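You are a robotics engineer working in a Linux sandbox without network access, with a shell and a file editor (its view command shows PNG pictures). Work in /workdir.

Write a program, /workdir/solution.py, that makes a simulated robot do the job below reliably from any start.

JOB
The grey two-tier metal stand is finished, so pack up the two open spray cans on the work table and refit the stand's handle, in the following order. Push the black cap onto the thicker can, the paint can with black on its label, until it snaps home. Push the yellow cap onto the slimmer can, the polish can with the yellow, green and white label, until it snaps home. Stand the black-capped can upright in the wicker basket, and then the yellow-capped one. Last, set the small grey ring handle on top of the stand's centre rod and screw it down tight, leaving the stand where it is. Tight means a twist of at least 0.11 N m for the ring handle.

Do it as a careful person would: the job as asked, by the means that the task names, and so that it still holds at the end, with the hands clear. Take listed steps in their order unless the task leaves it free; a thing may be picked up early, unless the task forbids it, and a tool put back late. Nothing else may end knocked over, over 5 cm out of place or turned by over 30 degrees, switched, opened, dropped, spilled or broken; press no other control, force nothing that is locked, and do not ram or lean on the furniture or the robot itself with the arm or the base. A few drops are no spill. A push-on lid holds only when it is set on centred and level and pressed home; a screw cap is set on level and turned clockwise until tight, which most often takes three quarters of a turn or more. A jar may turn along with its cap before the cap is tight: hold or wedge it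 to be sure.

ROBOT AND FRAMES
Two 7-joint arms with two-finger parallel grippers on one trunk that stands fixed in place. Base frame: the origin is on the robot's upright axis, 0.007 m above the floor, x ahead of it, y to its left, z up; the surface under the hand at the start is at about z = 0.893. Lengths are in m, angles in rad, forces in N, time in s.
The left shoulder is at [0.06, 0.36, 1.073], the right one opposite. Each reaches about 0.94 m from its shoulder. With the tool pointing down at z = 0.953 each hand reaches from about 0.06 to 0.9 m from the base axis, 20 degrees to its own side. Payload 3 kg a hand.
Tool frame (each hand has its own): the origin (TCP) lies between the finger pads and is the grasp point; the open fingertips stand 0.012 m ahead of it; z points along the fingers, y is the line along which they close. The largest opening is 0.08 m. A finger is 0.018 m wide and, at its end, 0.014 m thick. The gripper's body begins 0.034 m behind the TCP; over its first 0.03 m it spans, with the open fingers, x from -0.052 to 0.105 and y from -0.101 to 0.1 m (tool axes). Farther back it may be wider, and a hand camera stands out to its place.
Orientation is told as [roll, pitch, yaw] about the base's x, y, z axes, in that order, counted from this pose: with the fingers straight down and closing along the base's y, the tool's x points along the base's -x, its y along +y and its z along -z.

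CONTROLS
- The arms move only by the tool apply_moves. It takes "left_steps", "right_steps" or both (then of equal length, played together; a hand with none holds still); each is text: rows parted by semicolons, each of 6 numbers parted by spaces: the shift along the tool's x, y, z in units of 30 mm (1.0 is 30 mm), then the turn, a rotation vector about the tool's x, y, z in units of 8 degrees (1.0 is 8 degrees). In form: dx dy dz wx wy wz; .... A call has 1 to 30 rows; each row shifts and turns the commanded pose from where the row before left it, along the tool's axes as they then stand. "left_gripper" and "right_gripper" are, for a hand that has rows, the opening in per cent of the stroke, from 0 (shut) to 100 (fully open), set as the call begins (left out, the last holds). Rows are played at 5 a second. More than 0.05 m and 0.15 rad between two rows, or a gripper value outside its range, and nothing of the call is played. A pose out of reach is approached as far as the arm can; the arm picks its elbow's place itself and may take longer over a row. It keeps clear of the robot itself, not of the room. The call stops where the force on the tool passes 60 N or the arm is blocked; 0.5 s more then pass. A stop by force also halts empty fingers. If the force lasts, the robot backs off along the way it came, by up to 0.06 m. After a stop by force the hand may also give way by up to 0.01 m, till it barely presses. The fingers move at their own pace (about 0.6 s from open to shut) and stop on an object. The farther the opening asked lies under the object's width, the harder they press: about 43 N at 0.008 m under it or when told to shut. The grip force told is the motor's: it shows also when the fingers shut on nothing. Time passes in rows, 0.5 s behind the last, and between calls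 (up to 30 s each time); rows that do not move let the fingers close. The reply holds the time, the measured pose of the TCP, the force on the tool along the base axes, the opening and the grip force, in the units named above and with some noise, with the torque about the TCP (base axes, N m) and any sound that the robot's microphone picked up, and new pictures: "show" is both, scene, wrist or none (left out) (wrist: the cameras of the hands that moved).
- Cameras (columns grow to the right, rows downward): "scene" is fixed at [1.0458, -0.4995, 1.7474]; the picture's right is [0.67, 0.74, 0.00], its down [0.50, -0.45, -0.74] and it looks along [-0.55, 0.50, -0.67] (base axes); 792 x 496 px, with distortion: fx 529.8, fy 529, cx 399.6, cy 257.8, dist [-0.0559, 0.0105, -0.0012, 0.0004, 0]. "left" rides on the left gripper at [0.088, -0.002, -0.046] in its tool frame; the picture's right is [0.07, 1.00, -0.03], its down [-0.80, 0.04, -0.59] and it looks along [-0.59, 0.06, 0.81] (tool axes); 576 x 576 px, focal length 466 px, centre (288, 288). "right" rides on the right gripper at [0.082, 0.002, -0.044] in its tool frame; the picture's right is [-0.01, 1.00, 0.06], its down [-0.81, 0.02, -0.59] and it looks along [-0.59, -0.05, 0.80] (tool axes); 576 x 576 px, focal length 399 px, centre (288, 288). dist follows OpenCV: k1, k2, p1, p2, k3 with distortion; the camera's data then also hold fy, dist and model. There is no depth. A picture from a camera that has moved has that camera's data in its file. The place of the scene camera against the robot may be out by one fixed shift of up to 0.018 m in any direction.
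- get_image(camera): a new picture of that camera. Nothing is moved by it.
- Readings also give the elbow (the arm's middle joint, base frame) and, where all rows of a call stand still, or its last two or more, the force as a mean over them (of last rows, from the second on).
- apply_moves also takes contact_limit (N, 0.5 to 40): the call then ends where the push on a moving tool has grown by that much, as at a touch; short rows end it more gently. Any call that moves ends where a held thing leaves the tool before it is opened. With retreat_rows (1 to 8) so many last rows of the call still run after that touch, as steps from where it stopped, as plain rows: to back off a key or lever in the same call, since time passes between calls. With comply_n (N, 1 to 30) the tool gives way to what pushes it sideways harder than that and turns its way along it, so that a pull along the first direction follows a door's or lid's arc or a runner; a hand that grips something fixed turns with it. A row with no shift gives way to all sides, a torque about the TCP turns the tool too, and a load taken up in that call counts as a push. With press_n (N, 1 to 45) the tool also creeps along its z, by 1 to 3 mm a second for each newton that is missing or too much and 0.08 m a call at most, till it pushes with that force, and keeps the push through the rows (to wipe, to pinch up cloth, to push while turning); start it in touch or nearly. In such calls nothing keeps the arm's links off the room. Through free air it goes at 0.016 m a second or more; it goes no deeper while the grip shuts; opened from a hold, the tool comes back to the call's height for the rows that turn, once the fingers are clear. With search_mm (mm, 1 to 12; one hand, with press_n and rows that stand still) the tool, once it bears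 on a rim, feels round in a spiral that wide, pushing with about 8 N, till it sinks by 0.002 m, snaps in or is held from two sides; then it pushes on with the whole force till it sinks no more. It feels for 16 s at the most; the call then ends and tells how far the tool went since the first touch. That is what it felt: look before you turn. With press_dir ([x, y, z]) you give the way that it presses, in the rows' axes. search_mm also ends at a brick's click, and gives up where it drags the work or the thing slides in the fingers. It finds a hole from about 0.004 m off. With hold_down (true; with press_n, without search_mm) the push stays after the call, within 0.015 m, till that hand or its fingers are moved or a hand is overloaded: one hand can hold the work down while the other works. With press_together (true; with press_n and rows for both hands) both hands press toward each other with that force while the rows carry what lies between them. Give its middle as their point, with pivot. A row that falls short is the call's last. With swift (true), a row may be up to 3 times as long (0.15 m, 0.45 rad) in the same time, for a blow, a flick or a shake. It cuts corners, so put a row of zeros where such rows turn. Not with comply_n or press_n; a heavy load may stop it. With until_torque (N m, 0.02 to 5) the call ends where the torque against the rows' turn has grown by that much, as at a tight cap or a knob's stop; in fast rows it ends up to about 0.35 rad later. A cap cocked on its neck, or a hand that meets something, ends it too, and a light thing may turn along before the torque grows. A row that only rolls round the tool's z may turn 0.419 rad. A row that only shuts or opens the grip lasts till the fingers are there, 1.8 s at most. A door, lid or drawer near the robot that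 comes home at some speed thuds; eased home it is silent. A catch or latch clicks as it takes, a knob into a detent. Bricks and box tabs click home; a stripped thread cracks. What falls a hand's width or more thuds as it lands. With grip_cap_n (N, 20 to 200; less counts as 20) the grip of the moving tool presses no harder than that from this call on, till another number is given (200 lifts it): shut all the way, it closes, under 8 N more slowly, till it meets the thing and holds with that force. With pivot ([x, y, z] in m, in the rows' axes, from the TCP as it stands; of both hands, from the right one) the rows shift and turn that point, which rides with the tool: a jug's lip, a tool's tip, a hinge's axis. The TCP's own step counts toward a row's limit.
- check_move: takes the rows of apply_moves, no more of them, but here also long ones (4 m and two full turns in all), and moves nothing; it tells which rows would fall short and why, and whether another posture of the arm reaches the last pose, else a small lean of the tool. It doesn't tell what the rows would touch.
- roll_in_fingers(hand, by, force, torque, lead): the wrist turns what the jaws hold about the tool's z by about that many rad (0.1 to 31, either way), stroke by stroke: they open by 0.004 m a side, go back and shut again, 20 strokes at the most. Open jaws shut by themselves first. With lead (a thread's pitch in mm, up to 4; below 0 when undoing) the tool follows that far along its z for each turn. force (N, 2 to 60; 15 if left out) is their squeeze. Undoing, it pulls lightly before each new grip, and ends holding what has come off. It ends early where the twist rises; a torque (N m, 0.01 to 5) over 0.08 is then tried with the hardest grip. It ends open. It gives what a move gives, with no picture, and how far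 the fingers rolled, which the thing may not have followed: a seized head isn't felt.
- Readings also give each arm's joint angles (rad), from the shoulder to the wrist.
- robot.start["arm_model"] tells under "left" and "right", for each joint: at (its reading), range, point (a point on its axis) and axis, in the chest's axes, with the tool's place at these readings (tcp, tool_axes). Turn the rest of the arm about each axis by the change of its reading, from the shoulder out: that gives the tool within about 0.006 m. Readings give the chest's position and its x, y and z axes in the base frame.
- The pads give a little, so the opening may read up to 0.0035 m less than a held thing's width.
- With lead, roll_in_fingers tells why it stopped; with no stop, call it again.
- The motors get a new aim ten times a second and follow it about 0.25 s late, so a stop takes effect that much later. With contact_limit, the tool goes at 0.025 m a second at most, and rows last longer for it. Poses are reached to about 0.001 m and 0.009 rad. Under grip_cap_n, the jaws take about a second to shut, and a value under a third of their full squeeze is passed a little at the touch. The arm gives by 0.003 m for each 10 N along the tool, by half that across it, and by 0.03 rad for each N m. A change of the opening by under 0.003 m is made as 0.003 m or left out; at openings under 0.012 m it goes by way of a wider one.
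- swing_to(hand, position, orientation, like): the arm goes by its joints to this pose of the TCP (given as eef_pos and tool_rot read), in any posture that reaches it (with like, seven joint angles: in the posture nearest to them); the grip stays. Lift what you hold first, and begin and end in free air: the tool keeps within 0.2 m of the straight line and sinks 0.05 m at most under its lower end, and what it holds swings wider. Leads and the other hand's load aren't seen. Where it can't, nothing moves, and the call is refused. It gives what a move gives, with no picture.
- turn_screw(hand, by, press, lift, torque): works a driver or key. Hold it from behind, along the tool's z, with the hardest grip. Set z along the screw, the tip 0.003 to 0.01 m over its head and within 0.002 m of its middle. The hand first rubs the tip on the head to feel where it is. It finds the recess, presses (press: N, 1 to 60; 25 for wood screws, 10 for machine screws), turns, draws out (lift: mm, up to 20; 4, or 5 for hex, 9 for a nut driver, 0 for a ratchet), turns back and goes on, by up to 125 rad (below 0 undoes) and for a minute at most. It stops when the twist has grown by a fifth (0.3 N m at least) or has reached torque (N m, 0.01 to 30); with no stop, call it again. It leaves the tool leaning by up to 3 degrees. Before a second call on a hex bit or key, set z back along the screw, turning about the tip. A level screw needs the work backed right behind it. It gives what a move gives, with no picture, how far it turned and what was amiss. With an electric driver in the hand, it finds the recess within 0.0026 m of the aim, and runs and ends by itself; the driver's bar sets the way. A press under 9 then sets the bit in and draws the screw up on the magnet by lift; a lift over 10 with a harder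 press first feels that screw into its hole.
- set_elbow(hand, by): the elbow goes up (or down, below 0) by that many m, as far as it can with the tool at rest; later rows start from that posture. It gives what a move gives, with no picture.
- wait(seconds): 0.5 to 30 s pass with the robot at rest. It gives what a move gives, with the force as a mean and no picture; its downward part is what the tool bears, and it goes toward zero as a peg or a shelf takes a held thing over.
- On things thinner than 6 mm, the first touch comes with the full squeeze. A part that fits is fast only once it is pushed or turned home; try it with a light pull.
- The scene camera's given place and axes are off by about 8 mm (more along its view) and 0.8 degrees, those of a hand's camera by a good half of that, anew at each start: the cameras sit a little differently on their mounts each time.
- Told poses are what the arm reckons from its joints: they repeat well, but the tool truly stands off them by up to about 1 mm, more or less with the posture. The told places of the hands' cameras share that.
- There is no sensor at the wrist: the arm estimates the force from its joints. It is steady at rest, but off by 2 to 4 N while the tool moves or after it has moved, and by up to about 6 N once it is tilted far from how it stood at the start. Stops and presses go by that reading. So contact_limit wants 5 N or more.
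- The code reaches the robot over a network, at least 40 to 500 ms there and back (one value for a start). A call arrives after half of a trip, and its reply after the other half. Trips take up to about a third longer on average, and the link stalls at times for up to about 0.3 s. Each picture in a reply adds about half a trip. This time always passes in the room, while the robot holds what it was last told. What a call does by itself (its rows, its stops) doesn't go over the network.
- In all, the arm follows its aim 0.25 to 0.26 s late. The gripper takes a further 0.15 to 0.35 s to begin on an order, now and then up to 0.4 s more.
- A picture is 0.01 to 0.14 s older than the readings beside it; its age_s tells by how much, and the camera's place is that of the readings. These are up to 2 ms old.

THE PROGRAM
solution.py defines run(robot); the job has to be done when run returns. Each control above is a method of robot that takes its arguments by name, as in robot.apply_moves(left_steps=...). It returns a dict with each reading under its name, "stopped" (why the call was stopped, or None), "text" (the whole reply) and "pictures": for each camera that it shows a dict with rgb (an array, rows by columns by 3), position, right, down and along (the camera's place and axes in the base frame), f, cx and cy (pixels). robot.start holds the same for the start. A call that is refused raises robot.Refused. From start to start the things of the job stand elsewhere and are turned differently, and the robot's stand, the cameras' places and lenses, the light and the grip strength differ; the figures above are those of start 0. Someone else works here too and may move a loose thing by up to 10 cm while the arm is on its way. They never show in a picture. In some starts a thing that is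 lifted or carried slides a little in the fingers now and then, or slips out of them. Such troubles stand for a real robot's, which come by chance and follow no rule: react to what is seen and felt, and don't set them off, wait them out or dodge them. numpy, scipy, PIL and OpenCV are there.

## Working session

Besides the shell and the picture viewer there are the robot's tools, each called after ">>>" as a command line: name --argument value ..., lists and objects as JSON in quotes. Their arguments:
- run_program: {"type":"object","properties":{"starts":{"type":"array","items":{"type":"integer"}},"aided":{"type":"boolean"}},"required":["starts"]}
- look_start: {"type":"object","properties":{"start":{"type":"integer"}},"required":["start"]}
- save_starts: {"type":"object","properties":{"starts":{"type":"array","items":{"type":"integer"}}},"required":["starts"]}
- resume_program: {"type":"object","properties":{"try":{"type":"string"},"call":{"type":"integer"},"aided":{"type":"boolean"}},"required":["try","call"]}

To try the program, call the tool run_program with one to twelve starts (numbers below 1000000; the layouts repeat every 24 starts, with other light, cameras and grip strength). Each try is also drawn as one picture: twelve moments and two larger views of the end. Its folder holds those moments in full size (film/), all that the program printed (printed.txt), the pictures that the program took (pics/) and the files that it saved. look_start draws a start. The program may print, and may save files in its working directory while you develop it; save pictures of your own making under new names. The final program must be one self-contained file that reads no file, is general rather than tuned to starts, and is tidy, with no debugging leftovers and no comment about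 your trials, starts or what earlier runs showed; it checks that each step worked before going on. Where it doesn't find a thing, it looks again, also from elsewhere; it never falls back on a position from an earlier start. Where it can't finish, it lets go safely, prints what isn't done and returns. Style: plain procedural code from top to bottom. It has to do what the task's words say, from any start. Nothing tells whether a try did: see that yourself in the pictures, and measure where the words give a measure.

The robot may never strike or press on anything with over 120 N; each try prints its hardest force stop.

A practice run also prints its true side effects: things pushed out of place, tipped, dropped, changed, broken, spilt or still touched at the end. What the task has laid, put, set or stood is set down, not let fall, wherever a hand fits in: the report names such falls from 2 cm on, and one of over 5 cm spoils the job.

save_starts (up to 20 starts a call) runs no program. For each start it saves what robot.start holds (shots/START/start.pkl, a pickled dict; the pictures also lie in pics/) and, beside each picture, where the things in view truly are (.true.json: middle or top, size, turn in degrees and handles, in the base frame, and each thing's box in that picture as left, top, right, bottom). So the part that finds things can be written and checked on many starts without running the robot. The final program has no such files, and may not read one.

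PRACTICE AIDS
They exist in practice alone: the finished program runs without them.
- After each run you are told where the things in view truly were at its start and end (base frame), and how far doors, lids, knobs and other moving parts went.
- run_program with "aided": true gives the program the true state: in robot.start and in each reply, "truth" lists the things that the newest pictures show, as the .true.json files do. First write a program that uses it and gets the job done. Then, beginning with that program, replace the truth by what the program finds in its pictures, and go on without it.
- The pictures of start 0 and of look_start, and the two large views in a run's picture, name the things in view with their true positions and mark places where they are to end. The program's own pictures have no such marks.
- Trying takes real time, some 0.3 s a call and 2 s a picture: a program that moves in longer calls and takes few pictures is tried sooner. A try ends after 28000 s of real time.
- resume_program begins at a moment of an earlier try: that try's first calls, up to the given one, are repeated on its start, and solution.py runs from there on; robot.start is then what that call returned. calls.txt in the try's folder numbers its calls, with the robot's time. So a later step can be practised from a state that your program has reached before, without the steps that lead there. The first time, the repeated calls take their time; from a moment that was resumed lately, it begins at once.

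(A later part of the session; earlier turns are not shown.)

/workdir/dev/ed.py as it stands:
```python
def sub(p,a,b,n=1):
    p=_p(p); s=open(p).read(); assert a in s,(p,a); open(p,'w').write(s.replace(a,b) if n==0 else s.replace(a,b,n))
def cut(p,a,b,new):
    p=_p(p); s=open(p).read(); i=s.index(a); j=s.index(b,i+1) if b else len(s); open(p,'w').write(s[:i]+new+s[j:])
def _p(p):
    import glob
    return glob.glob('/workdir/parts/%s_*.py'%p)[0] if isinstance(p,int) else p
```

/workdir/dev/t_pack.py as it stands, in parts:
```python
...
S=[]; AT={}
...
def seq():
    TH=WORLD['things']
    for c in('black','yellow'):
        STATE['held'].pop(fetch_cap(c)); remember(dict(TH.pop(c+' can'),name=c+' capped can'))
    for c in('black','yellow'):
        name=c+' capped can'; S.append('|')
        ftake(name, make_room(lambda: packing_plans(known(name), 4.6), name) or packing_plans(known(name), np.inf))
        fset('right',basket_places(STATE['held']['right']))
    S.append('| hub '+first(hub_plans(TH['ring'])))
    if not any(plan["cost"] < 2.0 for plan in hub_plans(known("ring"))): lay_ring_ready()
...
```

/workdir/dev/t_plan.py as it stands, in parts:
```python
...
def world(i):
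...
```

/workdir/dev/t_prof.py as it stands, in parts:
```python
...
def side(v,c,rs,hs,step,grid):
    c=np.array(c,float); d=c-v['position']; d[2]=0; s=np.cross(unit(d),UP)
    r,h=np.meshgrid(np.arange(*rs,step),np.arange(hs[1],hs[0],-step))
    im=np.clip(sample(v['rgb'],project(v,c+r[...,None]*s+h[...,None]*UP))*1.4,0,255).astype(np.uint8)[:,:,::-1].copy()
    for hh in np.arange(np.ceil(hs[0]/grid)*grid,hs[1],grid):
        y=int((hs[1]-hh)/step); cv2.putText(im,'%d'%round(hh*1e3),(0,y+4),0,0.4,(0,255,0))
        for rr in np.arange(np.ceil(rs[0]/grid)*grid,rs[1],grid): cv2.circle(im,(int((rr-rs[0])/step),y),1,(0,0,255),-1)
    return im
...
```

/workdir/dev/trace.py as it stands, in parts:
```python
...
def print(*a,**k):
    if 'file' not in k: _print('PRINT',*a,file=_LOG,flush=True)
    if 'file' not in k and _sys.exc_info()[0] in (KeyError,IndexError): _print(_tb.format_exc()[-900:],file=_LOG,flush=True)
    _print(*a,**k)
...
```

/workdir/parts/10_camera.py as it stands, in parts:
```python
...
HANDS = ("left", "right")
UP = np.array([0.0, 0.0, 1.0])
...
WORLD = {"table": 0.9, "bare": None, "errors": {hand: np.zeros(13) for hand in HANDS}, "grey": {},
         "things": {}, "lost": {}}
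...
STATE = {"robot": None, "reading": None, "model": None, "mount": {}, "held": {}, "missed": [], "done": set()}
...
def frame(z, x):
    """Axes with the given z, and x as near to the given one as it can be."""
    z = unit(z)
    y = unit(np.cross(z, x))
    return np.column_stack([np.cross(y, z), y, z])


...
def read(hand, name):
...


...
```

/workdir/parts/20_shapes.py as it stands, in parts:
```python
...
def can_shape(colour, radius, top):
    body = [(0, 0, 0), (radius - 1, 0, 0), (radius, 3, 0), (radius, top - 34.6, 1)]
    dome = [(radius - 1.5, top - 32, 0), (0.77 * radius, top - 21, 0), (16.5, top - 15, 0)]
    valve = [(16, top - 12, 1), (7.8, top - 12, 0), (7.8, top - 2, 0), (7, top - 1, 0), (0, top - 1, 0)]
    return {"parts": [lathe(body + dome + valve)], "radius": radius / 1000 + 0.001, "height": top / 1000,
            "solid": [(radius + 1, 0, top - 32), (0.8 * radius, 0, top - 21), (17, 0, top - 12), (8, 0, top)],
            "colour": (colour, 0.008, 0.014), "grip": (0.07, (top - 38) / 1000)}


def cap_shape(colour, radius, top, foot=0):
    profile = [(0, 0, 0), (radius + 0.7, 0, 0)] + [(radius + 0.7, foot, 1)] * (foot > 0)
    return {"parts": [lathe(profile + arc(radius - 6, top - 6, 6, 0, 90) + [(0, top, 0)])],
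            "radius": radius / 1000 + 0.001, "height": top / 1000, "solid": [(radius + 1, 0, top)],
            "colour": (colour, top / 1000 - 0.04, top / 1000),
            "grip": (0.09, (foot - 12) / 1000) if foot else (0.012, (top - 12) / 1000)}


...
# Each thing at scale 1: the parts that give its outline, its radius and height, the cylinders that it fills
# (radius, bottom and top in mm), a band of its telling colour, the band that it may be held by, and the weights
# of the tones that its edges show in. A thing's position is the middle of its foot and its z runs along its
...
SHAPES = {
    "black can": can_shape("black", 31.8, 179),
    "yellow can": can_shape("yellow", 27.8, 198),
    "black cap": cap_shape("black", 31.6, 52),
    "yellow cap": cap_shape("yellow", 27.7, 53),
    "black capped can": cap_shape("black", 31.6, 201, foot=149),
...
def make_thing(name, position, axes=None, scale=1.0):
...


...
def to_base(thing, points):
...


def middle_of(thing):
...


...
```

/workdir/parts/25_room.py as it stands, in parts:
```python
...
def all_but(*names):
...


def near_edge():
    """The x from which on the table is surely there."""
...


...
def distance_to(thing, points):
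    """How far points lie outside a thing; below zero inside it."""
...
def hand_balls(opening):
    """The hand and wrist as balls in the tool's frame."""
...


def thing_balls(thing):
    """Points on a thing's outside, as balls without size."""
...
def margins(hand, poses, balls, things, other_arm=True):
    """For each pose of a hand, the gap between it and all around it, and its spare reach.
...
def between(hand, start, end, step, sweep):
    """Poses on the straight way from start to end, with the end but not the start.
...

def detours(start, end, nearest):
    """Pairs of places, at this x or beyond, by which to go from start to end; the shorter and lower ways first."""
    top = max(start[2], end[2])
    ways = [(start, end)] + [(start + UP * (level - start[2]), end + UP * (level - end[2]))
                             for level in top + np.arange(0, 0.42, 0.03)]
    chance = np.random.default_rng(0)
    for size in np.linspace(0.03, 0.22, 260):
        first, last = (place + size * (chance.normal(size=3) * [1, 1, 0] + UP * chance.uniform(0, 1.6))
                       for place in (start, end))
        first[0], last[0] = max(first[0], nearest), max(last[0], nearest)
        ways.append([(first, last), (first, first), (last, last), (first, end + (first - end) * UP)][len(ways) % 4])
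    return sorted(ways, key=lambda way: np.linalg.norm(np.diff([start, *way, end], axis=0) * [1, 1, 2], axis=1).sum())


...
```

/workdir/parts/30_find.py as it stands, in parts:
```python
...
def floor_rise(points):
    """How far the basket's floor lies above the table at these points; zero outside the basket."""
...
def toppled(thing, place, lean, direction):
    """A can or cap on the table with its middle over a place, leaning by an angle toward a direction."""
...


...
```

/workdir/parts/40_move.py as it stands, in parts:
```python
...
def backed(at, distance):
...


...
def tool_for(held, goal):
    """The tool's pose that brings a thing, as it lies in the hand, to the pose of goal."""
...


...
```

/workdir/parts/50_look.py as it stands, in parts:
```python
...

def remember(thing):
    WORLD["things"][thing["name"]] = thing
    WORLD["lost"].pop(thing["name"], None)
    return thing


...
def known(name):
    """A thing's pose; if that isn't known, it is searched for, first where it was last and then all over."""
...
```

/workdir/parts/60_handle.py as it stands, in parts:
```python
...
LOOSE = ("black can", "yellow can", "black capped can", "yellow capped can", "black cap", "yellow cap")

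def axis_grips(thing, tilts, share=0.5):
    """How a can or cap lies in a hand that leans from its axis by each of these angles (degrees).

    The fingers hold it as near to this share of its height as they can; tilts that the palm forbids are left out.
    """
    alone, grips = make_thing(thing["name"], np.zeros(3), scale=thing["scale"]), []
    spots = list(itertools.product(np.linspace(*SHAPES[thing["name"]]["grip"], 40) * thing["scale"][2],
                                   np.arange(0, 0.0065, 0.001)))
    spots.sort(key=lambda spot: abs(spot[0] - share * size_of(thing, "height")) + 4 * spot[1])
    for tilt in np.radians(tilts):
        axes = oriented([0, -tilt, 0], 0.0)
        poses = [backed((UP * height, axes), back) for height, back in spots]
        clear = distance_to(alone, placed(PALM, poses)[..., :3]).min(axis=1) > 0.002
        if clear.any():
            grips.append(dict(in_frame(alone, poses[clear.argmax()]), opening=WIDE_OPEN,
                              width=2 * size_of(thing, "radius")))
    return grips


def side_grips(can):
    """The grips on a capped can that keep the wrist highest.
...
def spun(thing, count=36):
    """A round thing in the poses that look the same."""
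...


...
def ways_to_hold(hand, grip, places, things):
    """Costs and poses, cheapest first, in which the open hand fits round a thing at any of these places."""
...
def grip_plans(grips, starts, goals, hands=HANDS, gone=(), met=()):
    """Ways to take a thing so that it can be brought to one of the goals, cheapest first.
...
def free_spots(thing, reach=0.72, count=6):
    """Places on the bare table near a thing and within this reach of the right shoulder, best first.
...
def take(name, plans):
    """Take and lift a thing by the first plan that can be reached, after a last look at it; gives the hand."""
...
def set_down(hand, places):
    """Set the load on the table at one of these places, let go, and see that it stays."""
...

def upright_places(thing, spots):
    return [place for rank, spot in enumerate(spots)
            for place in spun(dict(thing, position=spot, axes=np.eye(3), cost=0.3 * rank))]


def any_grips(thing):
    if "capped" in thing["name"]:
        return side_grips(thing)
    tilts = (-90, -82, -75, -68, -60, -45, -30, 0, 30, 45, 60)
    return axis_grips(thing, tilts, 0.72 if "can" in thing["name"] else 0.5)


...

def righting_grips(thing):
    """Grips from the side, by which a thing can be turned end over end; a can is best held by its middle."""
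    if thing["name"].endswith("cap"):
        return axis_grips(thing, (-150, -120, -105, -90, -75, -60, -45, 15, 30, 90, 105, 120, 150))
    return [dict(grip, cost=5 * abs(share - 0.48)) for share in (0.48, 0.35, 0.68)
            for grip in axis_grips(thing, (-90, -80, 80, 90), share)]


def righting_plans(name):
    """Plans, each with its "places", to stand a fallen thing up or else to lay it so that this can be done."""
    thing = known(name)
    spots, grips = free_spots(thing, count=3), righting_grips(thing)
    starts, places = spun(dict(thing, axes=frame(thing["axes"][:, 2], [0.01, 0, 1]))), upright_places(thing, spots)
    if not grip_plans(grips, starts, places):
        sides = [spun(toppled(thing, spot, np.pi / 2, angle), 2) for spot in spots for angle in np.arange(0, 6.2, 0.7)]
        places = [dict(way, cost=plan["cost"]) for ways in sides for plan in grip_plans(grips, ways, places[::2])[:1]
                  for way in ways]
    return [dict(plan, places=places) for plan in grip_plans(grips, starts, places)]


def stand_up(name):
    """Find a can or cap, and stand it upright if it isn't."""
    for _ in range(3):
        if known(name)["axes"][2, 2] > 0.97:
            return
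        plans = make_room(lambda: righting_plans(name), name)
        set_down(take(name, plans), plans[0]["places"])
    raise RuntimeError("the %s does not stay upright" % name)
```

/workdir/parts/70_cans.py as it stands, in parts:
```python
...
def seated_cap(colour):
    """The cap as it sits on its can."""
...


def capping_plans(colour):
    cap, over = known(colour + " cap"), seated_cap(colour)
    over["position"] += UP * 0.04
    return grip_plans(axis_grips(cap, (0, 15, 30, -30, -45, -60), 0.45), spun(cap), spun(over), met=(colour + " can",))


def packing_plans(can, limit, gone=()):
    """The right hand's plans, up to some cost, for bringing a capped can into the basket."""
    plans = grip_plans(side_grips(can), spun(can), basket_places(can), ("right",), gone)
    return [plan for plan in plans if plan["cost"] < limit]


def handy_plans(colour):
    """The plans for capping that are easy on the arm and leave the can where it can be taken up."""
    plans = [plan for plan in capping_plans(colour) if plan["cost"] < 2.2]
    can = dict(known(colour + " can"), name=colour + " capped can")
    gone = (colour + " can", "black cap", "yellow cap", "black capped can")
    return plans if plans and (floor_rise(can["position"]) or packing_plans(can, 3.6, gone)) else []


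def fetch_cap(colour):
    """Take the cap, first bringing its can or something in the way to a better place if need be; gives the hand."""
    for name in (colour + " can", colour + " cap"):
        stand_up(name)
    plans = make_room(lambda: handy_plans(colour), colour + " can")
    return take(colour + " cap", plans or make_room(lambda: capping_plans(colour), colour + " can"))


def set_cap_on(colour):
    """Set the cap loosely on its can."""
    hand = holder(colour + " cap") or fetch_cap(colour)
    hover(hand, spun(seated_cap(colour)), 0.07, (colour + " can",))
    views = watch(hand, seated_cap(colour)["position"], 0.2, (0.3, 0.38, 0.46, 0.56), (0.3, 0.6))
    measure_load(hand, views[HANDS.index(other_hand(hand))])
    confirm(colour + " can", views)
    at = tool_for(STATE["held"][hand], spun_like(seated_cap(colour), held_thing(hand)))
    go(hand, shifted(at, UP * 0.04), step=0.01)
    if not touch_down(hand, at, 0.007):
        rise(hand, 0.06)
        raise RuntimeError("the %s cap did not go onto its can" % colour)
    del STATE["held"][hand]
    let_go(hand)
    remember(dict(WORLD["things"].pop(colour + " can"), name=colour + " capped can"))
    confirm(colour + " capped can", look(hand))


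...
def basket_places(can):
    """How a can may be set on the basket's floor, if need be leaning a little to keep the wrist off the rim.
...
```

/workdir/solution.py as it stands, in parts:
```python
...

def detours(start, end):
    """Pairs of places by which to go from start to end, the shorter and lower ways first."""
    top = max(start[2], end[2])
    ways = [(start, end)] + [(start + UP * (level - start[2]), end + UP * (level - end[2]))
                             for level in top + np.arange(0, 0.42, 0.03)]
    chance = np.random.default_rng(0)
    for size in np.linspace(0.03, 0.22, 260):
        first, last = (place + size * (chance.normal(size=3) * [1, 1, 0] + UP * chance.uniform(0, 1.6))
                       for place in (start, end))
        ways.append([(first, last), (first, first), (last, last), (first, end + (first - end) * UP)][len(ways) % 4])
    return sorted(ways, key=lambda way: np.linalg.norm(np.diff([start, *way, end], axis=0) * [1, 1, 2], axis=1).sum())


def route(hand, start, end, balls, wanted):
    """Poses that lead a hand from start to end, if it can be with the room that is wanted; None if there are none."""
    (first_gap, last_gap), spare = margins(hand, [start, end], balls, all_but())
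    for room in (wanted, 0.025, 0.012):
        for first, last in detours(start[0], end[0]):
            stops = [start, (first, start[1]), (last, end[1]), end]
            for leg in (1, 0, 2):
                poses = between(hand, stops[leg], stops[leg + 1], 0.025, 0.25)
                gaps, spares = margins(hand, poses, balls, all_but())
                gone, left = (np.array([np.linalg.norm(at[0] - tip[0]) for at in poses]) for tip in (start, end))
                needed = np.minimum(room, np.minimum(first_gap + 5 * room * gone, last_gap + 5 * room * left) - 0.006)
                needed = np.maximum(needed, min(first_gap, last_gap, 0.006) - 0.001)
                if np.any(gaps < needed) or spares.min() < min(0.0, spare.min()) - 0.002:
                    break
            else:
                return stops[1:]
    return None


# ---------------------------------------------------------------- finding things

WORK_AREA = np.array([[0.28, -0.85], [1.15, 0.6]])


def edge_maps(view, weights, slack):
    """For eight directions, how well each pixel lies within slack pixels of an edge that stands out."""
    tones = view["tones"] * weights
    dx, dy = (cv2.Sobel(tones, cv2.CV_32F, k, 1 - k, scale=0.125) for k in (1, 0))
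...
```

```bash
cd /workdir/dev && cat > e_.py <<'E'
from ed import *
sub(20,'"grip": (0.07, (top - 38) / 1000)}','"grip": (top - 38) / 1000}')
sub(20,'''            "colour": (colour, top / 1000 - 0.04, top / 1000),
            "grip": (0.09, (foot - 12) / 1000) if foot else (0.012, (top - 12) / 1000)}''','''            "colour": (colour, top / 1000 - 0.04, top / 1000), "grip": ((foot or top) - 12) / 1000}''')
sub(20,'''a band of its telling colour, the band that it may be held by, and''','''a band of its telling colour, the height up to which it is best held, and''')
cut(60,'def axis_grips','    spots.sort','''def axis_grips(thing, tilts, share=0.5, beyond=0.0):
    """How a can or cap lies in a hand that leans from its axis by each of these angles (degrees).

    The fingers hold it as near to this share of its height as they can, and this far at most beyond where it is
    best held. Tilts that the palm forbids are left out.
    """
    alone, grips = make_thing(thing["name"], np.zeros(3), scale=thing["scale"]), []
    heights = np.arange(SHAPES[thing["name"]]["grip"] + beyond, 0.0115, -0.002) * thing["scale"][2]
    spots = list(itertools.product(heights, np.arange(0, 0.0065, 0.001)))
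''')
cut(60,'def righting_grips','def stand_up','''def righting_grips(thing):
    """Grips by which a thing on its side can be stood up; a can is best held by its middle."""
    if thing["name"].endswith("cap"):
        return axis_grips(thing, (-75, -60, -45, 15, 30))
    return [dict(grip, cost=5 * abs(share - 0.48)) for share in (0.48, 0.35, 0.68)
            for grip in axis_grips(thing, (-90, -80, 80, 90), share)]


def dragging_grips(thing):
    """Grips anywhere along a thing, good enough to move it low over the table."""
    tilts = [side * tilt for side in (-1, 1) for tilt in (30, 45, 60, 120, 135, 150)]
    grips = axis_grips(thing, tilts, 0.5, 0.05 * ("capped" in thing["name"]))
    grips += [grip for share in (0.12, 0.3, 0.48, 0.68) for grip in axis_grips(thing, (-90, 90), share)]
    return [dict(grip, cost=20 * np.linalg.norm(middle_of(grip))) for grip in grips]


def righting_plans(name):
    """Plans, each with its "places", to stand a fallen thing up or else to lay it where that is easier."""
    thing = known(name)
    spots, grips = free_spots(thing, count=3), righting_grips(thing)
    starts, upright = spun(dict(thing, axes=frame(thing["axes"][:, 2], [0.01, 0, 1]))), upright_places(thing, spots)
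    plans = [dict(plan, places=upright) for plan in grip_plans(grips, starts, upright)]
    if plans and plans[0]["cost"] < 4.0:
        return plans
    sides = [spun(toppled(thing, spot, np.pi / 2, angle), 2) for spot in spots for angle in np.arange(0, 6.2, 0.7)]
    places = [dict(way, cost=plan["cost"]) for ways in sides for plan in grip_plans(grips, ways, upright)[:1]
              for way in ways if plan["cost"] < 3.7 or not plans]
    return [dict(plan, places=places) for plan in grip_plans(dragging_grips(thing), starts, places)] or plans


''')
E
python3 e_.py; cat > t_fall.py <<'E'
from t_pack import *
import t_pack
def scene(i,rng,kind):
    T=world(i); STATE['done']=set(); STATE['held']={}; TH=WORLD['things']; c=rng.choice(['black','yellow'])
    order=['black','yellow'] if kind!='cap' else ['black'] if c=='yellow' else []
    for k in order:
        if kind=='can' and k==c: continue
        TH.pop(k+' cap'); remember(dict(TH.pop(k+' can'),name=k+' capped can'))
    if kind!='cap' and c=='yellow': TH['black capped can']['position']=to_base(TH['basket'],np.array([0.08,0,0.008]))
    name=c+' '+kind; th=TH.pop(name); goal=TH[c+' can' if kind=='cap' else 'basket']['position']
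    while True:
        p=th['position']+rng.uniform(0,0.8)*(goal-th['position'])+rng.normal(size=3)*0.08
        f=toppled(th,p,np.pi if kind=='cap' and rng.uniform()<0.25 else np.pi/2,rng.uniform(0,6.28)); B=thing_balls(f)[:,:3]
        if B[:,0].min()>near_edge()-0.04 and not floor_rise(B).any() and all(distance_to(o,B).min()>0 for o in all_but()): break
    remember(f); return name,c,f
if __name__=='__main__':
  kind=sys.argv[1]; res=[]
  for seed in eval(sys.argv[2]):
    i=STARTS[seed%24]; name,c,f=scene(i,np.random.default_rng(seed),kind); S.clear(); t=time.time()
    gap=min((distance_to(o,thing_balls(f)[:,:3]).min(),o['name']) for o in all_but(name))
    try: fetch_cap(c) if kind=='cap' else stand_up(name); ok=True
    except RuntimeError: ok=False
    cs=[float(x) for x in re.findall(r' c([0-9.]+)',' '.join(S))]; res.append((ok,len(cs),max(cs+[0]),time.time()-t))
    if not ok or 'V' in os.environ: print(seed,name,np.round(middle_of(f)[:2],2),np.round(f['axes'][:,2],1),'%.3f %s'%gap,*S,flush=True)
  res=np.array(res); print(kind,'ok %d/%d'%(res[:,0].sum(),len(res)),'steps',np.bincount(res[res[:,0]>0,1].astype(int)),'maxcost',np.percentile(res[res[:,0]>0,2],[50,75,90]),'time',np.percentile(res[:,3],[50,90]))
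E
(python3 t_fall.py cap "range(48)" > ../tmp/o1.txt &  python3 t_fall.py "capped can" "range(48)" > ../tmp/o2.txt; wait); cat ../tmp/o1.txt ../tmp/o2.txt
```

```text
Traceback (most recent call last):
  File "/workdir/dev/t_fall.py", line 21, in <module>
    try: fetch_cap(c) if kind=='cap' else stand_up(name); ok=True
         ~~~~~~~~~^^^
  File "/workdir/parts/70_cans.py", line 34, in fetch_cap
    plans = make_room(lambda: handy_plans(colour), colour + " can")
  File "/workdir/parts/60_handle.py", line 248, in make_room
    plans = planner()
  File "/workdir/parts/70_cans.py", line 34, in <lambda>
    plans = make_room(lambda: handy_plans(colour), colour + " can")
                              ~~~~~~~~~~~^^^^^^^^
  File "/workdir/parts/70_cans.py", line 27, in handy_plans
    return plans if plans and (floor_rise(can["position"]) or packing_plans(can, 3.6, gone)) else []
                                                              ~~~~~~~~~~~~~^^^^^^^^^^^^^^^^
  File "/workdir/parts/70_cans.py", line 18, in packing_plans
    plans = grip_plans(side_grips(can), spun(can), basket_places(can), ("right",), gone)
                       ~~~~~~~~~~^^^^^
  File "/workdir/parts/60_handle.py", line 34, in side_grips
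    for grip in axis_grips(can, range(-66, -91, -2), (shape["grip"][1] - lower) / shape["height"])[:1]]
                                                      ~~~~~~~~~~~~~^^^
TypeError: 'float' object is not subscriptable
Traceback (most recent call last):
  File "/workdir/dev/t_fall.py", line 21, in <module>
    try: fetch_cap(c) if kind=='cap' else stand_up(name); ok=True
                                          ~~~~~~~~^^^^^^
  File "/workdir/parts/60_handle.py", line 293, in stand_up
    plans = make_room(lambda: righting_plans(name), name)
  File "/workdir/parts/60_handle.py", line 249, in make_room
    moves = [] if plans else helpful_move([name] + neighbours, planner)
                             ~~~~~~~~~~~~^^^^^^^^^^^^^^^^^^^^^^^^^^^^^^
  File "/workdir/parts/60_handle.py", line 238, in helpful_move
    plans = grip_plans(any_grips(thing), spun(thing), places) if places else []
                       ~~~~~~~~~^^^^^^^
  File "/workdir/parts/60_handle.py", line 218, in any_grips
    return side_grips(thing)
  File "/workdir/parts/60_handle.py", line 34, in side_grips
    for grip in axis_grips(can, range(-66, -91, -2), (shape["grip"][1] - lower) / shape["height"])[:1]]
                                                      ~~~~~~~~~~~~~^^^
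TypeError: 'float' object is not subscriptable
```

```bash
cd /workdir/dev && sed -i 's/shape\["grip"\]\[1\]/shape["grip"]/' ../parts/60*; export OMP_NUM_THREADS=1 OPENBLAS_NUM_THREADS=1; (timeout 560 python3 t_fall.py cap "range(36)" > ../tmp/o1.txt 2>&1 &  timeout 560 python3 t_fall.py "capped can" "range(36)" > ../tmp/o2.txt 2>&1; wait); tail -n 20 ../tmp/o1.txt ../tmp/o2.txt
```

```text
==> ../tmp/o1.txt <==
4 yellow cap [0.46 0.14] [-0.9  0.4  0. ] 0.033 ring ycap:NONE
7 yellow cap [ 0.57 -0.  ] [1. 0. 0.] 0.050 yellow can ycap:NONE
13 yellow cap [0.71 0.22] [ 0.  0. -1.] 0.009 stand ycap:NONE
15 yellow cap [0.77 0.05] [-0. -0. -1.] 0.006 yellow can ycap:NONE
16 yellow cap [0.81 0.03] [ 0. -0. -1.] 0.093 tin ycap:NONE
17 yellow cap [ 0.57 -0.13] [-0.9  0.4  0. ] 0.098 basket ycap:NONE
25 yellow cap [ 0.6 -0.1] [ 0. -0. -1.] 0.204 basket ycap:NONE
27 black cap [ 0.7 -0.2] [1.  0.1 0. ] 0.032 basket bcap:NONE
28 yellow cap [0.7  0.11] [ 0.7 -0.7  0. ] 0.055 yellow can ycan:l c0.3 t-0 ->[ 0.68 -0.02]s-0.0 ycap:NONE
31 yellow cap [ 0.53 -0.05] [ 0.  0. -1.] 0.125 basket ycap:NONE
33 yellow cap [0.72 0.06] [ 0. -1.  0.] 0.043 black capped can bcan:r c1.6 t-78 ->[0.58 0.02]s0.3 ycap:NONE
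34 black cap [ 1.06 -0.17] [ 0.7 -0.7  0. ] 0.058 black can bcap:NONE
cap ok 24/36 steps [ 0  0 12  8  4] maxcost [3.2   3.525 5.87 ] time [ 3.8943 25.3806]

==> ../tmp/o2.txt <==
11 black capped can [ 0.8  -0.25] [ 0.9 -0.4  0. ] 0.030 basket bcan:NONE
13 yellow capped can [ 0.74 -0.35] [ 0.9 -0.3  0. ] 0.042 basket ycan:NONE
30 black capped can [ 0.92 -0.12] [-0.  1.  0.] 0.131 basket bcan:NONE
34 black capped can [ 0.97 -0.26] [ 0.2 -1.   0. ] 0.096 yellow capped can bcan:NONE
capped can ok 32/36 steps [ 0 23  9] maxcost [1.95  2.775 3.98 ] time [ 0.4224 12.2821]
```

```bash
cd /workdir/dev && cat > t_x.py <<'E'
from t_fall import *
for seed in range(36):
    name,c,f=scene(STARTS[seed%24],np.random.default_rng(seed),'cap')
    over=seated_cap(c); over['position']+=UP*0.04
    starts=spun(dict(f, axes=frame(f["axes"][:, 2], [0.01, 0, 1])))
    if f['axes'][2,2]>-0.5:
        P=grip_plans(axis_grips(f,(-90,-75,-60,-45,45,60,75,90),0.6),starts,spun(over),met=(c+' can',))
        print(seed,c,known(c+' can')['position'][:2].round(2),[d(p) for p in P[:1]])
    else:
        sp=free_spots(f,count=3); lay=[w for s in sp for a in np.arange(0,6.2,.35) for w in spun(toppled(f,s,np.pi/2,a),2)]; s=''
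        for t in (-165,-150,-135,-120,-105,105,120,135,150,165):
          for g in axis_grips(f,(t,),0.5):
            s+=' %d:'%t+','.join('%s%.1f/%.1f'%(h[0],*[(ways_to_hold(h,g,pl,all_but(name)) or [(9,)])[0][0] for pl in (starts,lay)]) for h in HANDS)
        print(seed,'UPSIDE',c,s.replace('9.0','-'))
E
python3 t_x.py
```

```text
0 yellow [0.67 0.19] ['l c1.3 t18']
1 black [0.89 0.03] ['r c2.2 t24']
2 yellow [ 0.89 -0.09] ['r c1.2 t-32']
3 yellow [ 0.8  -0.05] ['r c1.2 t-0']
4 yellow [0.79 0.17] ['l c1.8 t-0']
5 UPSIDE yellow  -165:l0.4/-,r0.4/- -150:l0.9/-,r2.0/- -135:l-/0.6,r-/0.7 -120:l-/0.3,r-/0.2 -105:l-/0.2,r-/0.1 105:l-/0.4,r-/0.3 120:l-/1.4,r-/1.3 135:l0.5/-,r2.2/- 150:l0.3/-,r0.7/- 165:l0.2/-,r0.3/-
6 black [ 0.88 -0.06] ['r c1.4 t-11']
7 yellow [0.65 0.09] ['r c1.6 t0']
8 yellow [0.86 0.02] ['l c1.3 t-0']
9 black [ 0.72 -0.05] ['l c1.1 t-30']
10 UPSIDE yellow  -165:l0.4/-,r0.3/- -150:l0.9/-,r0.8/- -135:l-/0.6,r-/0.6 -120:l-/0.2,r-/0.2 -105:l-/0.2,r-/0.1 105:l-/0.4,r-/0.3 120:l1.0/1.3,r1.0/1.3 135:l0.4/-,r0.5/- 150:l0.3/-,r0.3/- 165:l0.2/-,r0.1/-
11 black [ 0.69 -0.03] []
12 yellow [0.69 0.07] ['r c1.3 t0']
13 UPSIDE yellow  -165:l-/-,r-/- -150:l-/-,r-/- -135:l-/0.8,r-/0.7 -120:l-/0.4,r-/0.2 -105:l-/0.3,r-/0.1 105:l-/0.3,r-/0.3 120:l-/1.5,r-/1.5 135:l-/-,r-/- 150:l-/-,r-/- 165:l-/-,r-/-
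14 black [ 0.97 -0.25] []
15 UPSIDE yellow  -165:l-/-,r-/- -150:l-/-,r-/- -135:l-/0.7,r-/0.7 -120:l-/0.5,r-/0.4 -105:l-/0.5,r-/0.2 105:l-/0.7,r-/0.6 120:l-/1.3,r-/1.8 135:l-/-,r-/- 150:l-/-,r-/- 165:l-/-,r-/-
16 UPSIDE yellow  -165:l0.2/-,r0.6/- -150:l1.2/-,r1.3/- -135:l-/0.8,r-/0.7 -120:l-/0.3,r-/0.3 -105:l-/0.2,r-/0.1 105:l-/0.3,r-/0.3 120:l1.8/1.6,r1.9/1.5 135:l0.9/-,r1.0/- 150:l0.5/-,r0.7/- 165:l0.5/-,r0.8/-
17 yellow [ 0.88 -0.05] ['r c2.4 t-46']
18 yellow [ 0.9  -0.13] ['r c1.5 t-10']
19 yellow [ 0.64 -0.05] ['r c1.1 t15']
20 UPSIDE yellow  -165:l0.5/-,r0.3/- -150:l1.1/-,r1.0/- -135:l-/0.7,r-/0.7 -120:l-/0.2,r-/0.3 -105:l-/0.2,r-/0.1 105:l-/0.4,r-/0.3 120:l1.5/1.3,r1.0/1.3 135:l1.2/-,r0.5/- 150:l1.0/-,r0.6/- 165:l0.8/-,r0.5/-
21 black [ 0.89 -0.17] ['r c1.4 t-36']
22 yellow [ 0.74 -0.08] ['l c1.0 t-30']
23 black [ 0.83 -0.07] ['r c1.3 t-45']
24 black [ 0.86 -0.11] ['r c2.4 t-30']
25 UPSIDE yellow  -165:l0.3/-,r0.4/- -150:l1.8/-,r1.8/- -135:l-/0.8,r-/0.6 -120:l-/0.3,r-/0.2 -105:l-/0.2,r-/0.1 105:l-/0.3,r-/0.4 120:l-/1.7,r-/1.7 135:l0.8/-,r0.7/- 150:l0.4/-,r0.2/- 165:l0.2/-,r0.1/-
26 yellow [ 0.89 -0.09] ['r c1.6 t18']
27 black [ 0.93 -0.14] []
28 yellow [0.79 0.17] []
29 yellow [0.84 0.02] ['r c1.6 t20']
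30 black [ 0.88 -0.06] ['r c1.3 t-11']
31 UPSIDE yellow  -165:l0.4/-,r0.4/- -150:l1.2/-,r1.2/- -135:l-/0.7,r-/0.6 -120:l-/0.3,r-/0.2 -105:l-/0.2,r-/0.1 105:l-/0.4,r-/0.4 120:l-/1.4,r-/1.4 135:l1.1/-,r0.6/- 150:l0.4/-,r0.2/- 165:l0.2/-,r0.1/-
32 yellow [0.86 0.02] ['l c1.2 t-15']
33 yellow [ 0.88 -0.02] ['l c3.3 t11']
34 black [ 0.96 -0.26] []
35 UPSIDE black  -165:l1.0/-,r1.0/- -150:l1.5/-,r1.5/- -135:l-/0.6,r-/0.6 -120:l-/0.3,r-/0.2 -105:l-/0.2,r-/0.1 105:l-/0.5,r-/0.5 120:l1.8/1.2,r1.6/1.1 135:l1.6/-,r1.4/- 150:l-/-,r-/- 165:l-/-,r1.5/-
```

```bash
cd /workdir/dev && cat > drops.py <<'E'
import sys,glob,re,numpy as np
for f in sorted(sum([glob.glob('/workdir/runs/%s*/log.txt'%a) for a in sys.argv[1:]],[])):
    L=open(f).read().split('\n'); out=[]
    for k,l in enumerate(L):
        m=re.search('since the (.*) slipped',l)
        if not m: continue
        name=m.group(1); p=[re.search(r' [lr] \[(-?\d+) (-?\d+) (\d+)\]',x) for x in L[k-3:k]]; p=np.array([q for q in p if q][-1].groups(),float)
        inj=any('DROP' in x for x in L[k-4:k])
        r=next((x for x in L[k+1:] if 'remember: '+name.split()[0] in x or 'Giving' in x),'')
        q=re.search(r'remember: (.*) \[(-?\d+) (-?\d+) (\d+)\] m(\S+).*tilt (\S+)',r)
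        out.append('%s%s(%d,%d)h%d'%('' if inj else '*',name[0]+name[-3:].upper() if 'capped' in name else name[0]+name[-3:],p[0]/10,p[1]/10,(p[2]-900)/10)+(' d%.0f m%s t%s'%(np.linalg.norm(np.array(q.groups()[1:3],float)-p[:2])/10,q.group(5)[1:],re.sub(r'\.\d','',q.group(6))) if q else ' LOST'))
    if out: print(f.split('/')[-2].replace('_start','.'),' | '.join(out))
E
python3 drops.py 027 030 031 033 034
```

```text
027.49 *ring(49,8)h30 d20 m.80 t95/95
027.53 *ring(50,3)h10 d3 m.90 t95/95
030.53 *bcap(62,-12)h11 LOST
030.58 *bcan(47,-2)h28 LOST
031.53 *ring(48,6)h6 d7 m.88 t95/95
031.58 *ring(46,9)h9 d5 m.92 t95/95
033.58 *yCAN(57,-58)h53 d5 m.83 t90/90
033.61 *bCAN(68,-28)h36 d21 m.68 t0/0 | *bcan(72,-8)h18 d23 m.65 t90/90
033.62 *yCAN(78,-23)h45 d23 m.59 t90/90
033.66 *bcap(54,-17)h12 d3 m.86 t0/0 | *bCAN(62,-3)h29 d2 m.88 t90/90 | *bCAN(64,-2)h25 d0 m.74 t0/0 | *bCAN(64,-2)h25 d0 m.71 t0/0
034.67 bcap(46,8)h23 d4 m.93 t0/0 | ycap(57,5)h26 d6 m.00 t0/0 | bCAN(72,-14)h33 d10 m.63 t90/90
034.68 bcap(50,1)h25 d5 m.75 t0/0 | ycap(57,-11)h26 d4 m.99 t0/0 | bCAN(79,-1)h31 d3 m.80 t90/90
034.69 bcap(72,-16)h20 d7 m.90 t0/0 | ycap(76,-18)h23 d7 m.94 t0/0 | bCAN(58,-23)h33 d22 m.78 t0/0 | *bcap(67,-9)h25 d10 m.88 t90/90
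034.70 bcap(52,-15)h13 d1 m.82 t0/0 | ycap(63,-3)h27 d4 m.77 t90/90
034.71 bcap(64,-9)h18 d11 m.86 t0/0 | ycap(51,17)h25 d1 m.00 t0/0 | bCAN(86,-13)h27 d4 m.66 t0/0 | *bCAN(71,-20)h35 d4 m.75 t90/90 | yCAN(62,-1)h34 d4 m.80 t0/0
034.72 bcap(54,0)h26 d5 m.89 t0/0 | ycap(40,17)h19 d12 m.79 t0/180 | bCAN(63,-18)h28 d11 m.75 t90/90 | yCAN(65,15)h34 d3 m.65 t0/0
034.73 bcap(68,-4)h16 d4 m.94 t0/0 | ycap(69,8)h25 d5 m.78 t0/0 | bCAN(80,-28)h31 d10 m.70 t0/0 | yCAN(69,-20)h28 d7 m.68 t0/0
034.74 bcap(64,-10)h20 d4 m.86 t0/0 | ycap(36,-12)h24 LOST
```

```bash
cd /workdir/dev && cat > e_.py <<'E'
from ed import *
cut(25,'def detours',None,'''def detours(start, end):
    """Pairs of places by which to go from start to end."""
    top = max(start[2], end[2])
    ways = [(start, end)] + [(start + UP * (level - start[2]), end + UP * (level - end[2]))
                             for level in top + np.arange(0, 0.42, 0.025)]
    chance = np.random.default_rng(0)
    for size in np.linspace(0.03, 0.22, 260):
        first, last = (place + size * (chance.normal(size=3) * [1, 1, 0] + UP * chance.uniform(0, 1.6))
                       for place in (start, end))
        ways.append([(first, last), (first, first), (last, last), (first, end + (first - end) * UP)][len(ways) % 4])
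    return ways


def route_cost(hand, places, room, wanted):
    """Short, low and roomy ways are cheap. For a load it counts more to stay low and well over the table."""
    cost = np.linalg.norm(np.diff(places, axis=0) * [1, 1, 2], axis=1).sum() + 0.6 * (room < 0.02)
    if hand not in STATE["held"]:
        return cost + 30 * (wanted - room)
    overhang = min(places[0][0], places[-1][0], near_edge() + 0.12) - min(place[0] for place in places)
    return cost + 7 * (wanted - room) + 10 * max(overhang, 0)


def route(hand, start, end, balls, wanted):
    """Poses that lead a hand from start to end, if it can be with the room that is wanted; None if there are none."""
    (first_gap, last_gap), spare = margins(hand, [start, end], balls, all_but())
    ways = itertools.product(detours(start[0], end[0]), (wanted, 0.027, 0.012))
    for (first, last), room in sorted(ways, key=lambda way: route_cost(hand, [start[0], *way[0], end[0]], way[1], wanted)):
        stops = [start, (first, start[1]), (last, end[1]), end]
        for leg in (1, 0, 2):
            poses = between(hand, stops[leg], stops[leg + 1], 0.025, 0.25)
            gaps, spares = margins(hand, poses, balls, all_but())
            gone, left = (np.array([np.linalg.norm(at[0] - tip[0]) for at in poses]) for tip in (start, end))
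            needed = np.minimum(room, np.minimum(first_gap + 5 * room * gone, last_gap + 5 * room * left) - 0.006)
            needed = np.maximum(needed, min(first_gap, last_gap, 0.006) - 0.001)
            if np.any(gaps < needed) or spares.min() < min(0.0, spare.min()) - 0.002:
                break
        else:
            return stops[1:]
    return None


''')
cut(60,'def any_grips',None,'''def lying_places(thing, spots, leans=(np.pi / 2,), count=9):
    """Pairs of like poses in which a thing lies on its side on one of the spots."""
    return [spun(dict(toppled(thing, spot, lean, 2 * np.pi * k / count), cost=0.3 * rank + 4 * abs(np.cos(lean))), 2)
            for rank, spot in enumerate(spots) for lean in leans for k in range(count)]


def posture(thing):
    """1 for a thing that stands upright, 0 if it lies on its side, -1 if it stands on its head."""
    return round(thing["axes"][2, 2])


def any_grips(thing):
    """Grips by which to move a thing aside. One that has fallen may be held anywhere along it, and trail."""
    if posture(thing) < 1:
        tilts = [side * tilt for side in (-1, 1) for tilt in (45, 60, 120, 135, 150)] + [180]
        grips = axis_grips(thing, tilts, 0.5, 0.05 * ("capped" in thing["name"]))
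        shares = (0.12, 0.3, 0.48, 0.68) if "can" in thing["name"] else (0.5,)
        grips += [grip for share in shares for grip in axis_grips(thing, (-90, 90), share)]
        return [dict(grip, cost=20 * np.linalg.norm(middle_of(grip))) for grip in grips]
    if "capped" in thing["name"]:
        return side_grips(thing)
    tilts = (-90, -82, -75, -68, -60, -45, -30, 0, 30, 45, 60)
    return axis_grips(thing, tilts, 0.72 if "can" in thing["name"] else 0.5)


def ways_to_move(name):
    thing = known(name)
    return grip_plans(any_grips(thing), spun(thing), spun(thing))


def cheap(plans, limit):
    return bool(plans) and plans[0]["cost"] < limit


def helpful_move(names, planner, limit=np.inf):
    """Plans to move one of these things to a free spot that leaves the planner a cheap way; each has its "places"."""
    for thing in [WORLD["things"][name] for name in names if name in WORLD["things"] and ways_to_move(name)]:
        spots, good = free_spots(thing), []
        standing = [spun(toppled(thing, spot, np.arccos(posture(thing)), 0.0)) for spot in spots]
        for ways in standing if posture(thing) else lying_places(thing, spots[:3]):
            remember(ways[0])
            if len(good) < 3 and cheap(planner(), limit):
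                good.append([dict(way, cost=0.3 * len(good)) for way in ways])
        remember(thing)
        plans = grip_plans(any_grips(thing), spun(thing), sum(good, []))
        if plans:
            return [dict(plan, places=sum(good, [])) for plan in plans]
    return []


def make_room(planner, name, limit=np.inf):
    """The planner's plans for a step with the named thing; if none is cheap, that or another thing is moved first."""
    neighbours = [other for other in LOOSE if other != name]
    for _ in range(2):
        plans = planner()
        moves = [] if cheap(plans, limit) else helpful_move([name] + neighbours, planner, limit)
        if not cheap(plans, limit) and not moves and not ways_to_move(name):
            moves = helpful_move(neighbours, lambda: ways_to_move(name))
        if not moves:
            return plans
        set_down(take(moves[0]["grip"]["name"], moves), moves[0]["places"])
    return planner()


def righting_plans(name):
    """Plans, each with its "places", to stand a fallen can up or to tip a cap from its head onto its side."""
    thing = known(name)
    spots = free_spots(thing, count=3)
    if name.endswith("cap"):
        grips = axis_grips(thing, (-160, -150, 120, 128, 135))
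        places = sum(lying_places(thing, spots, np.radians((90, 98, 106, 114)), 18), [])
    else:
        grips = [dict(grip, cost=5 * abs(share - 0.48)) for share in (0.48, 0.35, 0.68)
                 for grip in axis_grips(thing, (-90, -80, 80, 90), share)]
        places = upright_places(thing, spots)
    return [dict(plan, places=places) for plan in grip_plans(grips, spun(thing), places)]


def turn_up(name, wanted=1):
    """Find a can or cap, and turn it up till it has this posture."""
    for _ in range(3):
        if posture(known(name)) >= wanted:
            return
        plans = make_room(lambda: righting_plans(name), name, 4.0)
        set_down(take(name, plans), plans[0]["places"])
    raise RuntimeError("the %s does not stay as it is set down" % name)


''')
sub(50,'''def remember(thing):
    WORLD["things"][thing["name"]] = thing
''','''def remember(thing):
    thing = WORLD["things"][thing["name"]] = dict(thing, cost=0.0)
''')
cut(70,'def capping_plans','def set_cap_on','''def capping_plans(colour):
    """Plans to bring the cap over its can; one that lies on its side is turned upright on the way."""
    cap, over = known(colour + " cap"), seated_cap(colour)
    over["position"] += UP * 0.04
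    tilts = (0, 15, 30, -30, -45, -60) if posture(cap) else (-105, -90, -75, -60, -45, 45, 60, 75, 90, 105)
    return grip_plans(axis_grips(cap, tilts, 0.45), spun(cap), spun(over), met=(colour + " can",))


def packing_plans(can, gone=()):
    return grip_plans(side_grips(can), spun(can), basket_places(can), ("right",), gone)


def handy_plans(colour):
    """The plans for capping, provided that the capped can will then be easy to bring into the basket."""
    plans, can = capping_plans(colour), dict(known(colour + " can"), name=colour + " capped can")
    gone = (colour + " can", "black cap", "yellow cap", "black capped can")
    return plans if cheap(plans, 2.2) and (floor_rise(can["position"]) or cheap(packing_plans(can, gone), 3.8)) else []


def fetch_cap(colour):
    """Take the cap, first bringing its can or something in the way to a better place if need be; gives the hand."""
    turn_up(colour + " can")
    turn_up(colour + " cap", 0)
    plans = make_room(lambda: handy_plans(colour), colour + " can")
    return take(colour + " cap", plans or make_room(lambda: capping_plans(colour), colour + " cap"))


''')
sub(70,'stand_up(','turn_up(',0)
sub(70,'make_room(lambda: packing_plans(known(name), 4.6), name) or packing_plans(known(name), np.inf))','make_room(lambda: packing_plans(known(name)), name, 4.8))')
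sub('t_pack.py','make_room(lambda: packing_plans(known(name), 4.6), name) or packing_plans(known(name), np.inf))','make_room(lambda: packing_plans(known(name)), name, 4.8))')
sub('t_fall.py','stand_up','turn_up')
E
python3 e_.py; export OMP_NUM_THREADS=1 OPENBLAS_NUM_THREADS=1; (timeout 560 python3 t_fall.py cap "range(60)" > ../tmp/o1.txt 2>&1 &  timeout 560 python3 t_fall.py "capped can" "range(72)" > ../tmp/o2.txt 2>&1; wait); tail -n 20 ../tmp/o1.txt ../tmp/o2.txt
```

```text
==> ../tmp/o1.txt <==
27 black cap [ 0.7 -0.2] [1.  0.1 0. ] 0.032 basket bcap:NONE
34 black cap [ 1.06 -0.17] [ 0.7 -0.7  0. ] 0.058 black can bcap:NONE
59 yellow cap [1.02 0.1 ] [0.8 0.6 0. ] 0.042 yellow can ycap:NONE
cap ok 57/60 steps [ 0 31 22  3  1] maxcost [1.7  2.4  2.84] time [1.1498 4.7124]

==> ../tmp/o2.txt <==
2 yellow capped can [ 0.92 -0.14] [-0.9 -0.4  0. ] 0.198 basket ycan:NONE
11 black capped can [ 0.8  -0.25] [ 0.9 -0.4  0. ] 0.030 basket bcan:NONE
13 yellow capped can [ 0.74 -0.35] [ 0.9 -0.3  0. ] 0.042 basket ycan:NONE
26 yellow capped can [ 0.94 -0.06] [-1.  -0.3  0. ] 0.146 tin ycan:NONE
30 black capped can [ 0.92 -0.12] [-0.  1.  0.] 0.131 basket bcan:NONE
34 black capped can [ 0.97 -0.26] [ 0.2 -1.   0. ] 0.096 yellow capped can bcan:NONE
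38 black capped can [ 0.96 -0.32] [1.  0.2 0. ] 0.185 basket bcan:NONE
39 yellow capped can [ 0.95 -0.07] [ 0.1 -1.   0. ] 0.063 tin ycan:NONE
40 yellow capped can [ 0.89 -0.33] [0.8 0.6 0. ] 0.037 basket ycan:NONE
43 yellow capped can [ 0.67 -0.14] [-1.   0.1  0. ] 0.024 basket ycan:NONE
49 black capped can [ 1.02 -0.16] [-0.9 -0.4  0. ] 0.132 basket bcan:NONE
58 yellow capped can [ 0.88 -0.13] [-1.  -0.2  0. ] 0.022 basket ycan:NONE
62 black capped can [ 0.99 -0.43] [-0.9  0.4  0. ] 0.166 basket bcan:NONE
69 black capped can [ 0.96 -0.36] [ 0.4 -0.9  0. ] 0.108 yellow capped can ycan:r c1.5 t-66 ->[ 0.7  -0.08]s0.7 bcan:NONE
capped can ok 58/72 steps [ 0 47 11] maxcost [1.7   2.275 3.13 ] time [0.4079 2.3465]
```

```bash
cd /workdir/dev && cat > e_.py <<'E'
from ed import *
sub(60,'''            if len(good) < 3 and cheap(planner(), limit):
                good.append([dict(way, cost=0.3 * len(good)) for way in ways])''','''            plans = planner() if len(good) < (3 if posture(thing) else 12) else []
            if cheap(plans, limit):
                good.append([dict(way, cost=way["cost"] + 0.5 * plans[0]["cost"]) for way in ways])''')
sub(60,'''        standing = [spun(toppled(thing, spot, np.arccos(posture(thing)), 0.0)) for spot in spots]
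        for ways in standing if posture(thing) else lying_places(thing, spots[:3]):''','''        for ways in resting_places(thing, spots, np.arccos(posture(thing))):''')
sub(60,'spots, good = free_spots(thing), []','spots, good = free_spots(thing, count=6 if posture(thing) else 3), []')
cut(60,'def upright_places','def posture','''def resting_places(thing, spots, lean, directions=9):
    """Groups of like poses in which a thing rests on one of the spots, on an end or leaning by this angle."""
    directions, spins = (directions, 2) if np.sin(lean) > 0.1 else (1, 36)
    return [spun(dict(toppled(thing, spot, lean, 2 * np.pi * k / directions), cost=0.3 * rank + 2 * abs(np.sin(2 * lean))),
                 spins) for rank, spot in enumerate(spots) for k in range(directions)]


def upright_places(thing, spots):
    return sum(resting_places(thing, spots, 0.0), [])


''')
sub(60,'''        places = sum(lying_places(thing, spots, np.radians((90, 98, 106, 114)), 18), [])''','''        places = [way for lean in np.radians((90, 100, 110)) for way in sum(resting_places(thing, spots, lean, 18), [])]''')
E
python3 e_.py; export OMP_NUM_THREADS=1 OPENBLAS_NUM_THREADS=1; V=1 python3 t_fall.py "capped can" "(2,26,38,49,62,30)"; cat > t_x.py <<'E'
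from t_fall import *
for seed in (38,49,62):
    name,c,f=scene(STARTS[seed%24],np.random.default_rng(seed),'capped can')
    for g in any_grips(f):
        at=[tool_for(g,w) for w in spun(f)]; k=np.argmin([a[1][2,2] for a in at]); gap,sp=margins('right',[at[k],backed(at[k],.08)],hand_balls(.08),all_but(name),False)
        print('%d/%d:%d,%d'%(round(np.degrees(np.arctan2(g['axes'][0,2],-g['axes'][2,2]))),-1e3*(g['position']@g['axes'])[2],gap.min()*1e3,sp.min()*1e3),end=' ')
    print()
E
python3 t_x.py
```

```text
2 yellow capped can [ 0.92 -0.14] [-0.9 -0.4  0. ] 0.198 basket ycan:r c5.2 t-31 ->[ 0.81 -0.28]s-1.5 ycan:r c1.3 t0 ->[ 0.76 -0.22]s3.1
26 yellow capped can [ 0.94 -0.06] [-1.  -0.3  0. ] 0.146 tin ycan:r c4.1 t-30 ->[ 0.79 -0.22]s-1.3 ycan:r c1.4 t0 ->[ 0.76 -0.22]s3.1
38 black capped can [ 0.96 -0.32] [1.  0.2 0. ] 0.185 basket bcan:r c4.3 t-31 ->[ 0.76 -0.24]s-1.7 bcan:r c1.1 t0 ->[ 0.76 -0.24]s0.3
49 black capped can [ 1.02 -0.16] [-0.9 -0.4  0. ] 0.132 basket bcan:r c4.8 t-31 ->[ 0.83 -0.16]s-0.8 bcan:r c1.2 t0 ->[ 0.73 -0.14]s2.6
62 black capped can [ 0.99 -0.43] [-0.9  0.4  0. ] 0.166 basket bcan:r c3.7 t-30 ->[ 0.83 -0.43]s-0.6 bcan:r c1.3 t0 ->[ 0.76 -0.34]s3.0
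30 black capped can [ 0.92 -0.12] [-0.  1.  0.] 0.131 basket bcan:NONE
capped can ok 5/6 steps [0 0 5] maxcost [4.3  4.8  5.04] time [4.2539 4.9708]
45/184:-14,-413 60/184:13,-345 120/13:41,-4 135/12:-16,-24 150/18:-55,20 -45/184:23,-413 -60/184:41,-345 -120/13:13,73 -135/12:-16,36 -150/18:-55,20 -180/30:-80,-38 90/24:65,-39 -90/24:65,-39 90/60:65,-73 -90/60:65,-73 90/96:58,-108 -90/96:58,-108 90/136:55,-146 -90/136:55,-146 
45/189:-54,23 60/190:15,-2 120/13:43,-427 135/15:26,-494 150/17:6,-550 -45/189:-54,-21 -60/190:17,-4 -120/13:15,-427 -135/15:-12,-494 -150/17:-40,-550 -180/31:-79,-614 90/25:33,-264 -90/25:33,-264 90/62:48,-229 -90/62:48,-229 90/99:67,-193 -90/99:67,-193 90/140:67,-154 -90/140:67,-154 
45/184:-20,57 60/184:13,32 120/13:32,-370 135/12:20,-437 150/18:4,-488 -45/184:-20,57 -60/184:41,32 -120/13:13,-370 -135/12:-15,-437 -150/18:-41,-488 -180/30:-80,-552 90/24:16,-213 -90/24:16,-213 90/60:15,-180 -90/60:15,-180 90/96:19,-146 -90/96:19,-146 90/136:31,-110 -90/136:31,-110 
```

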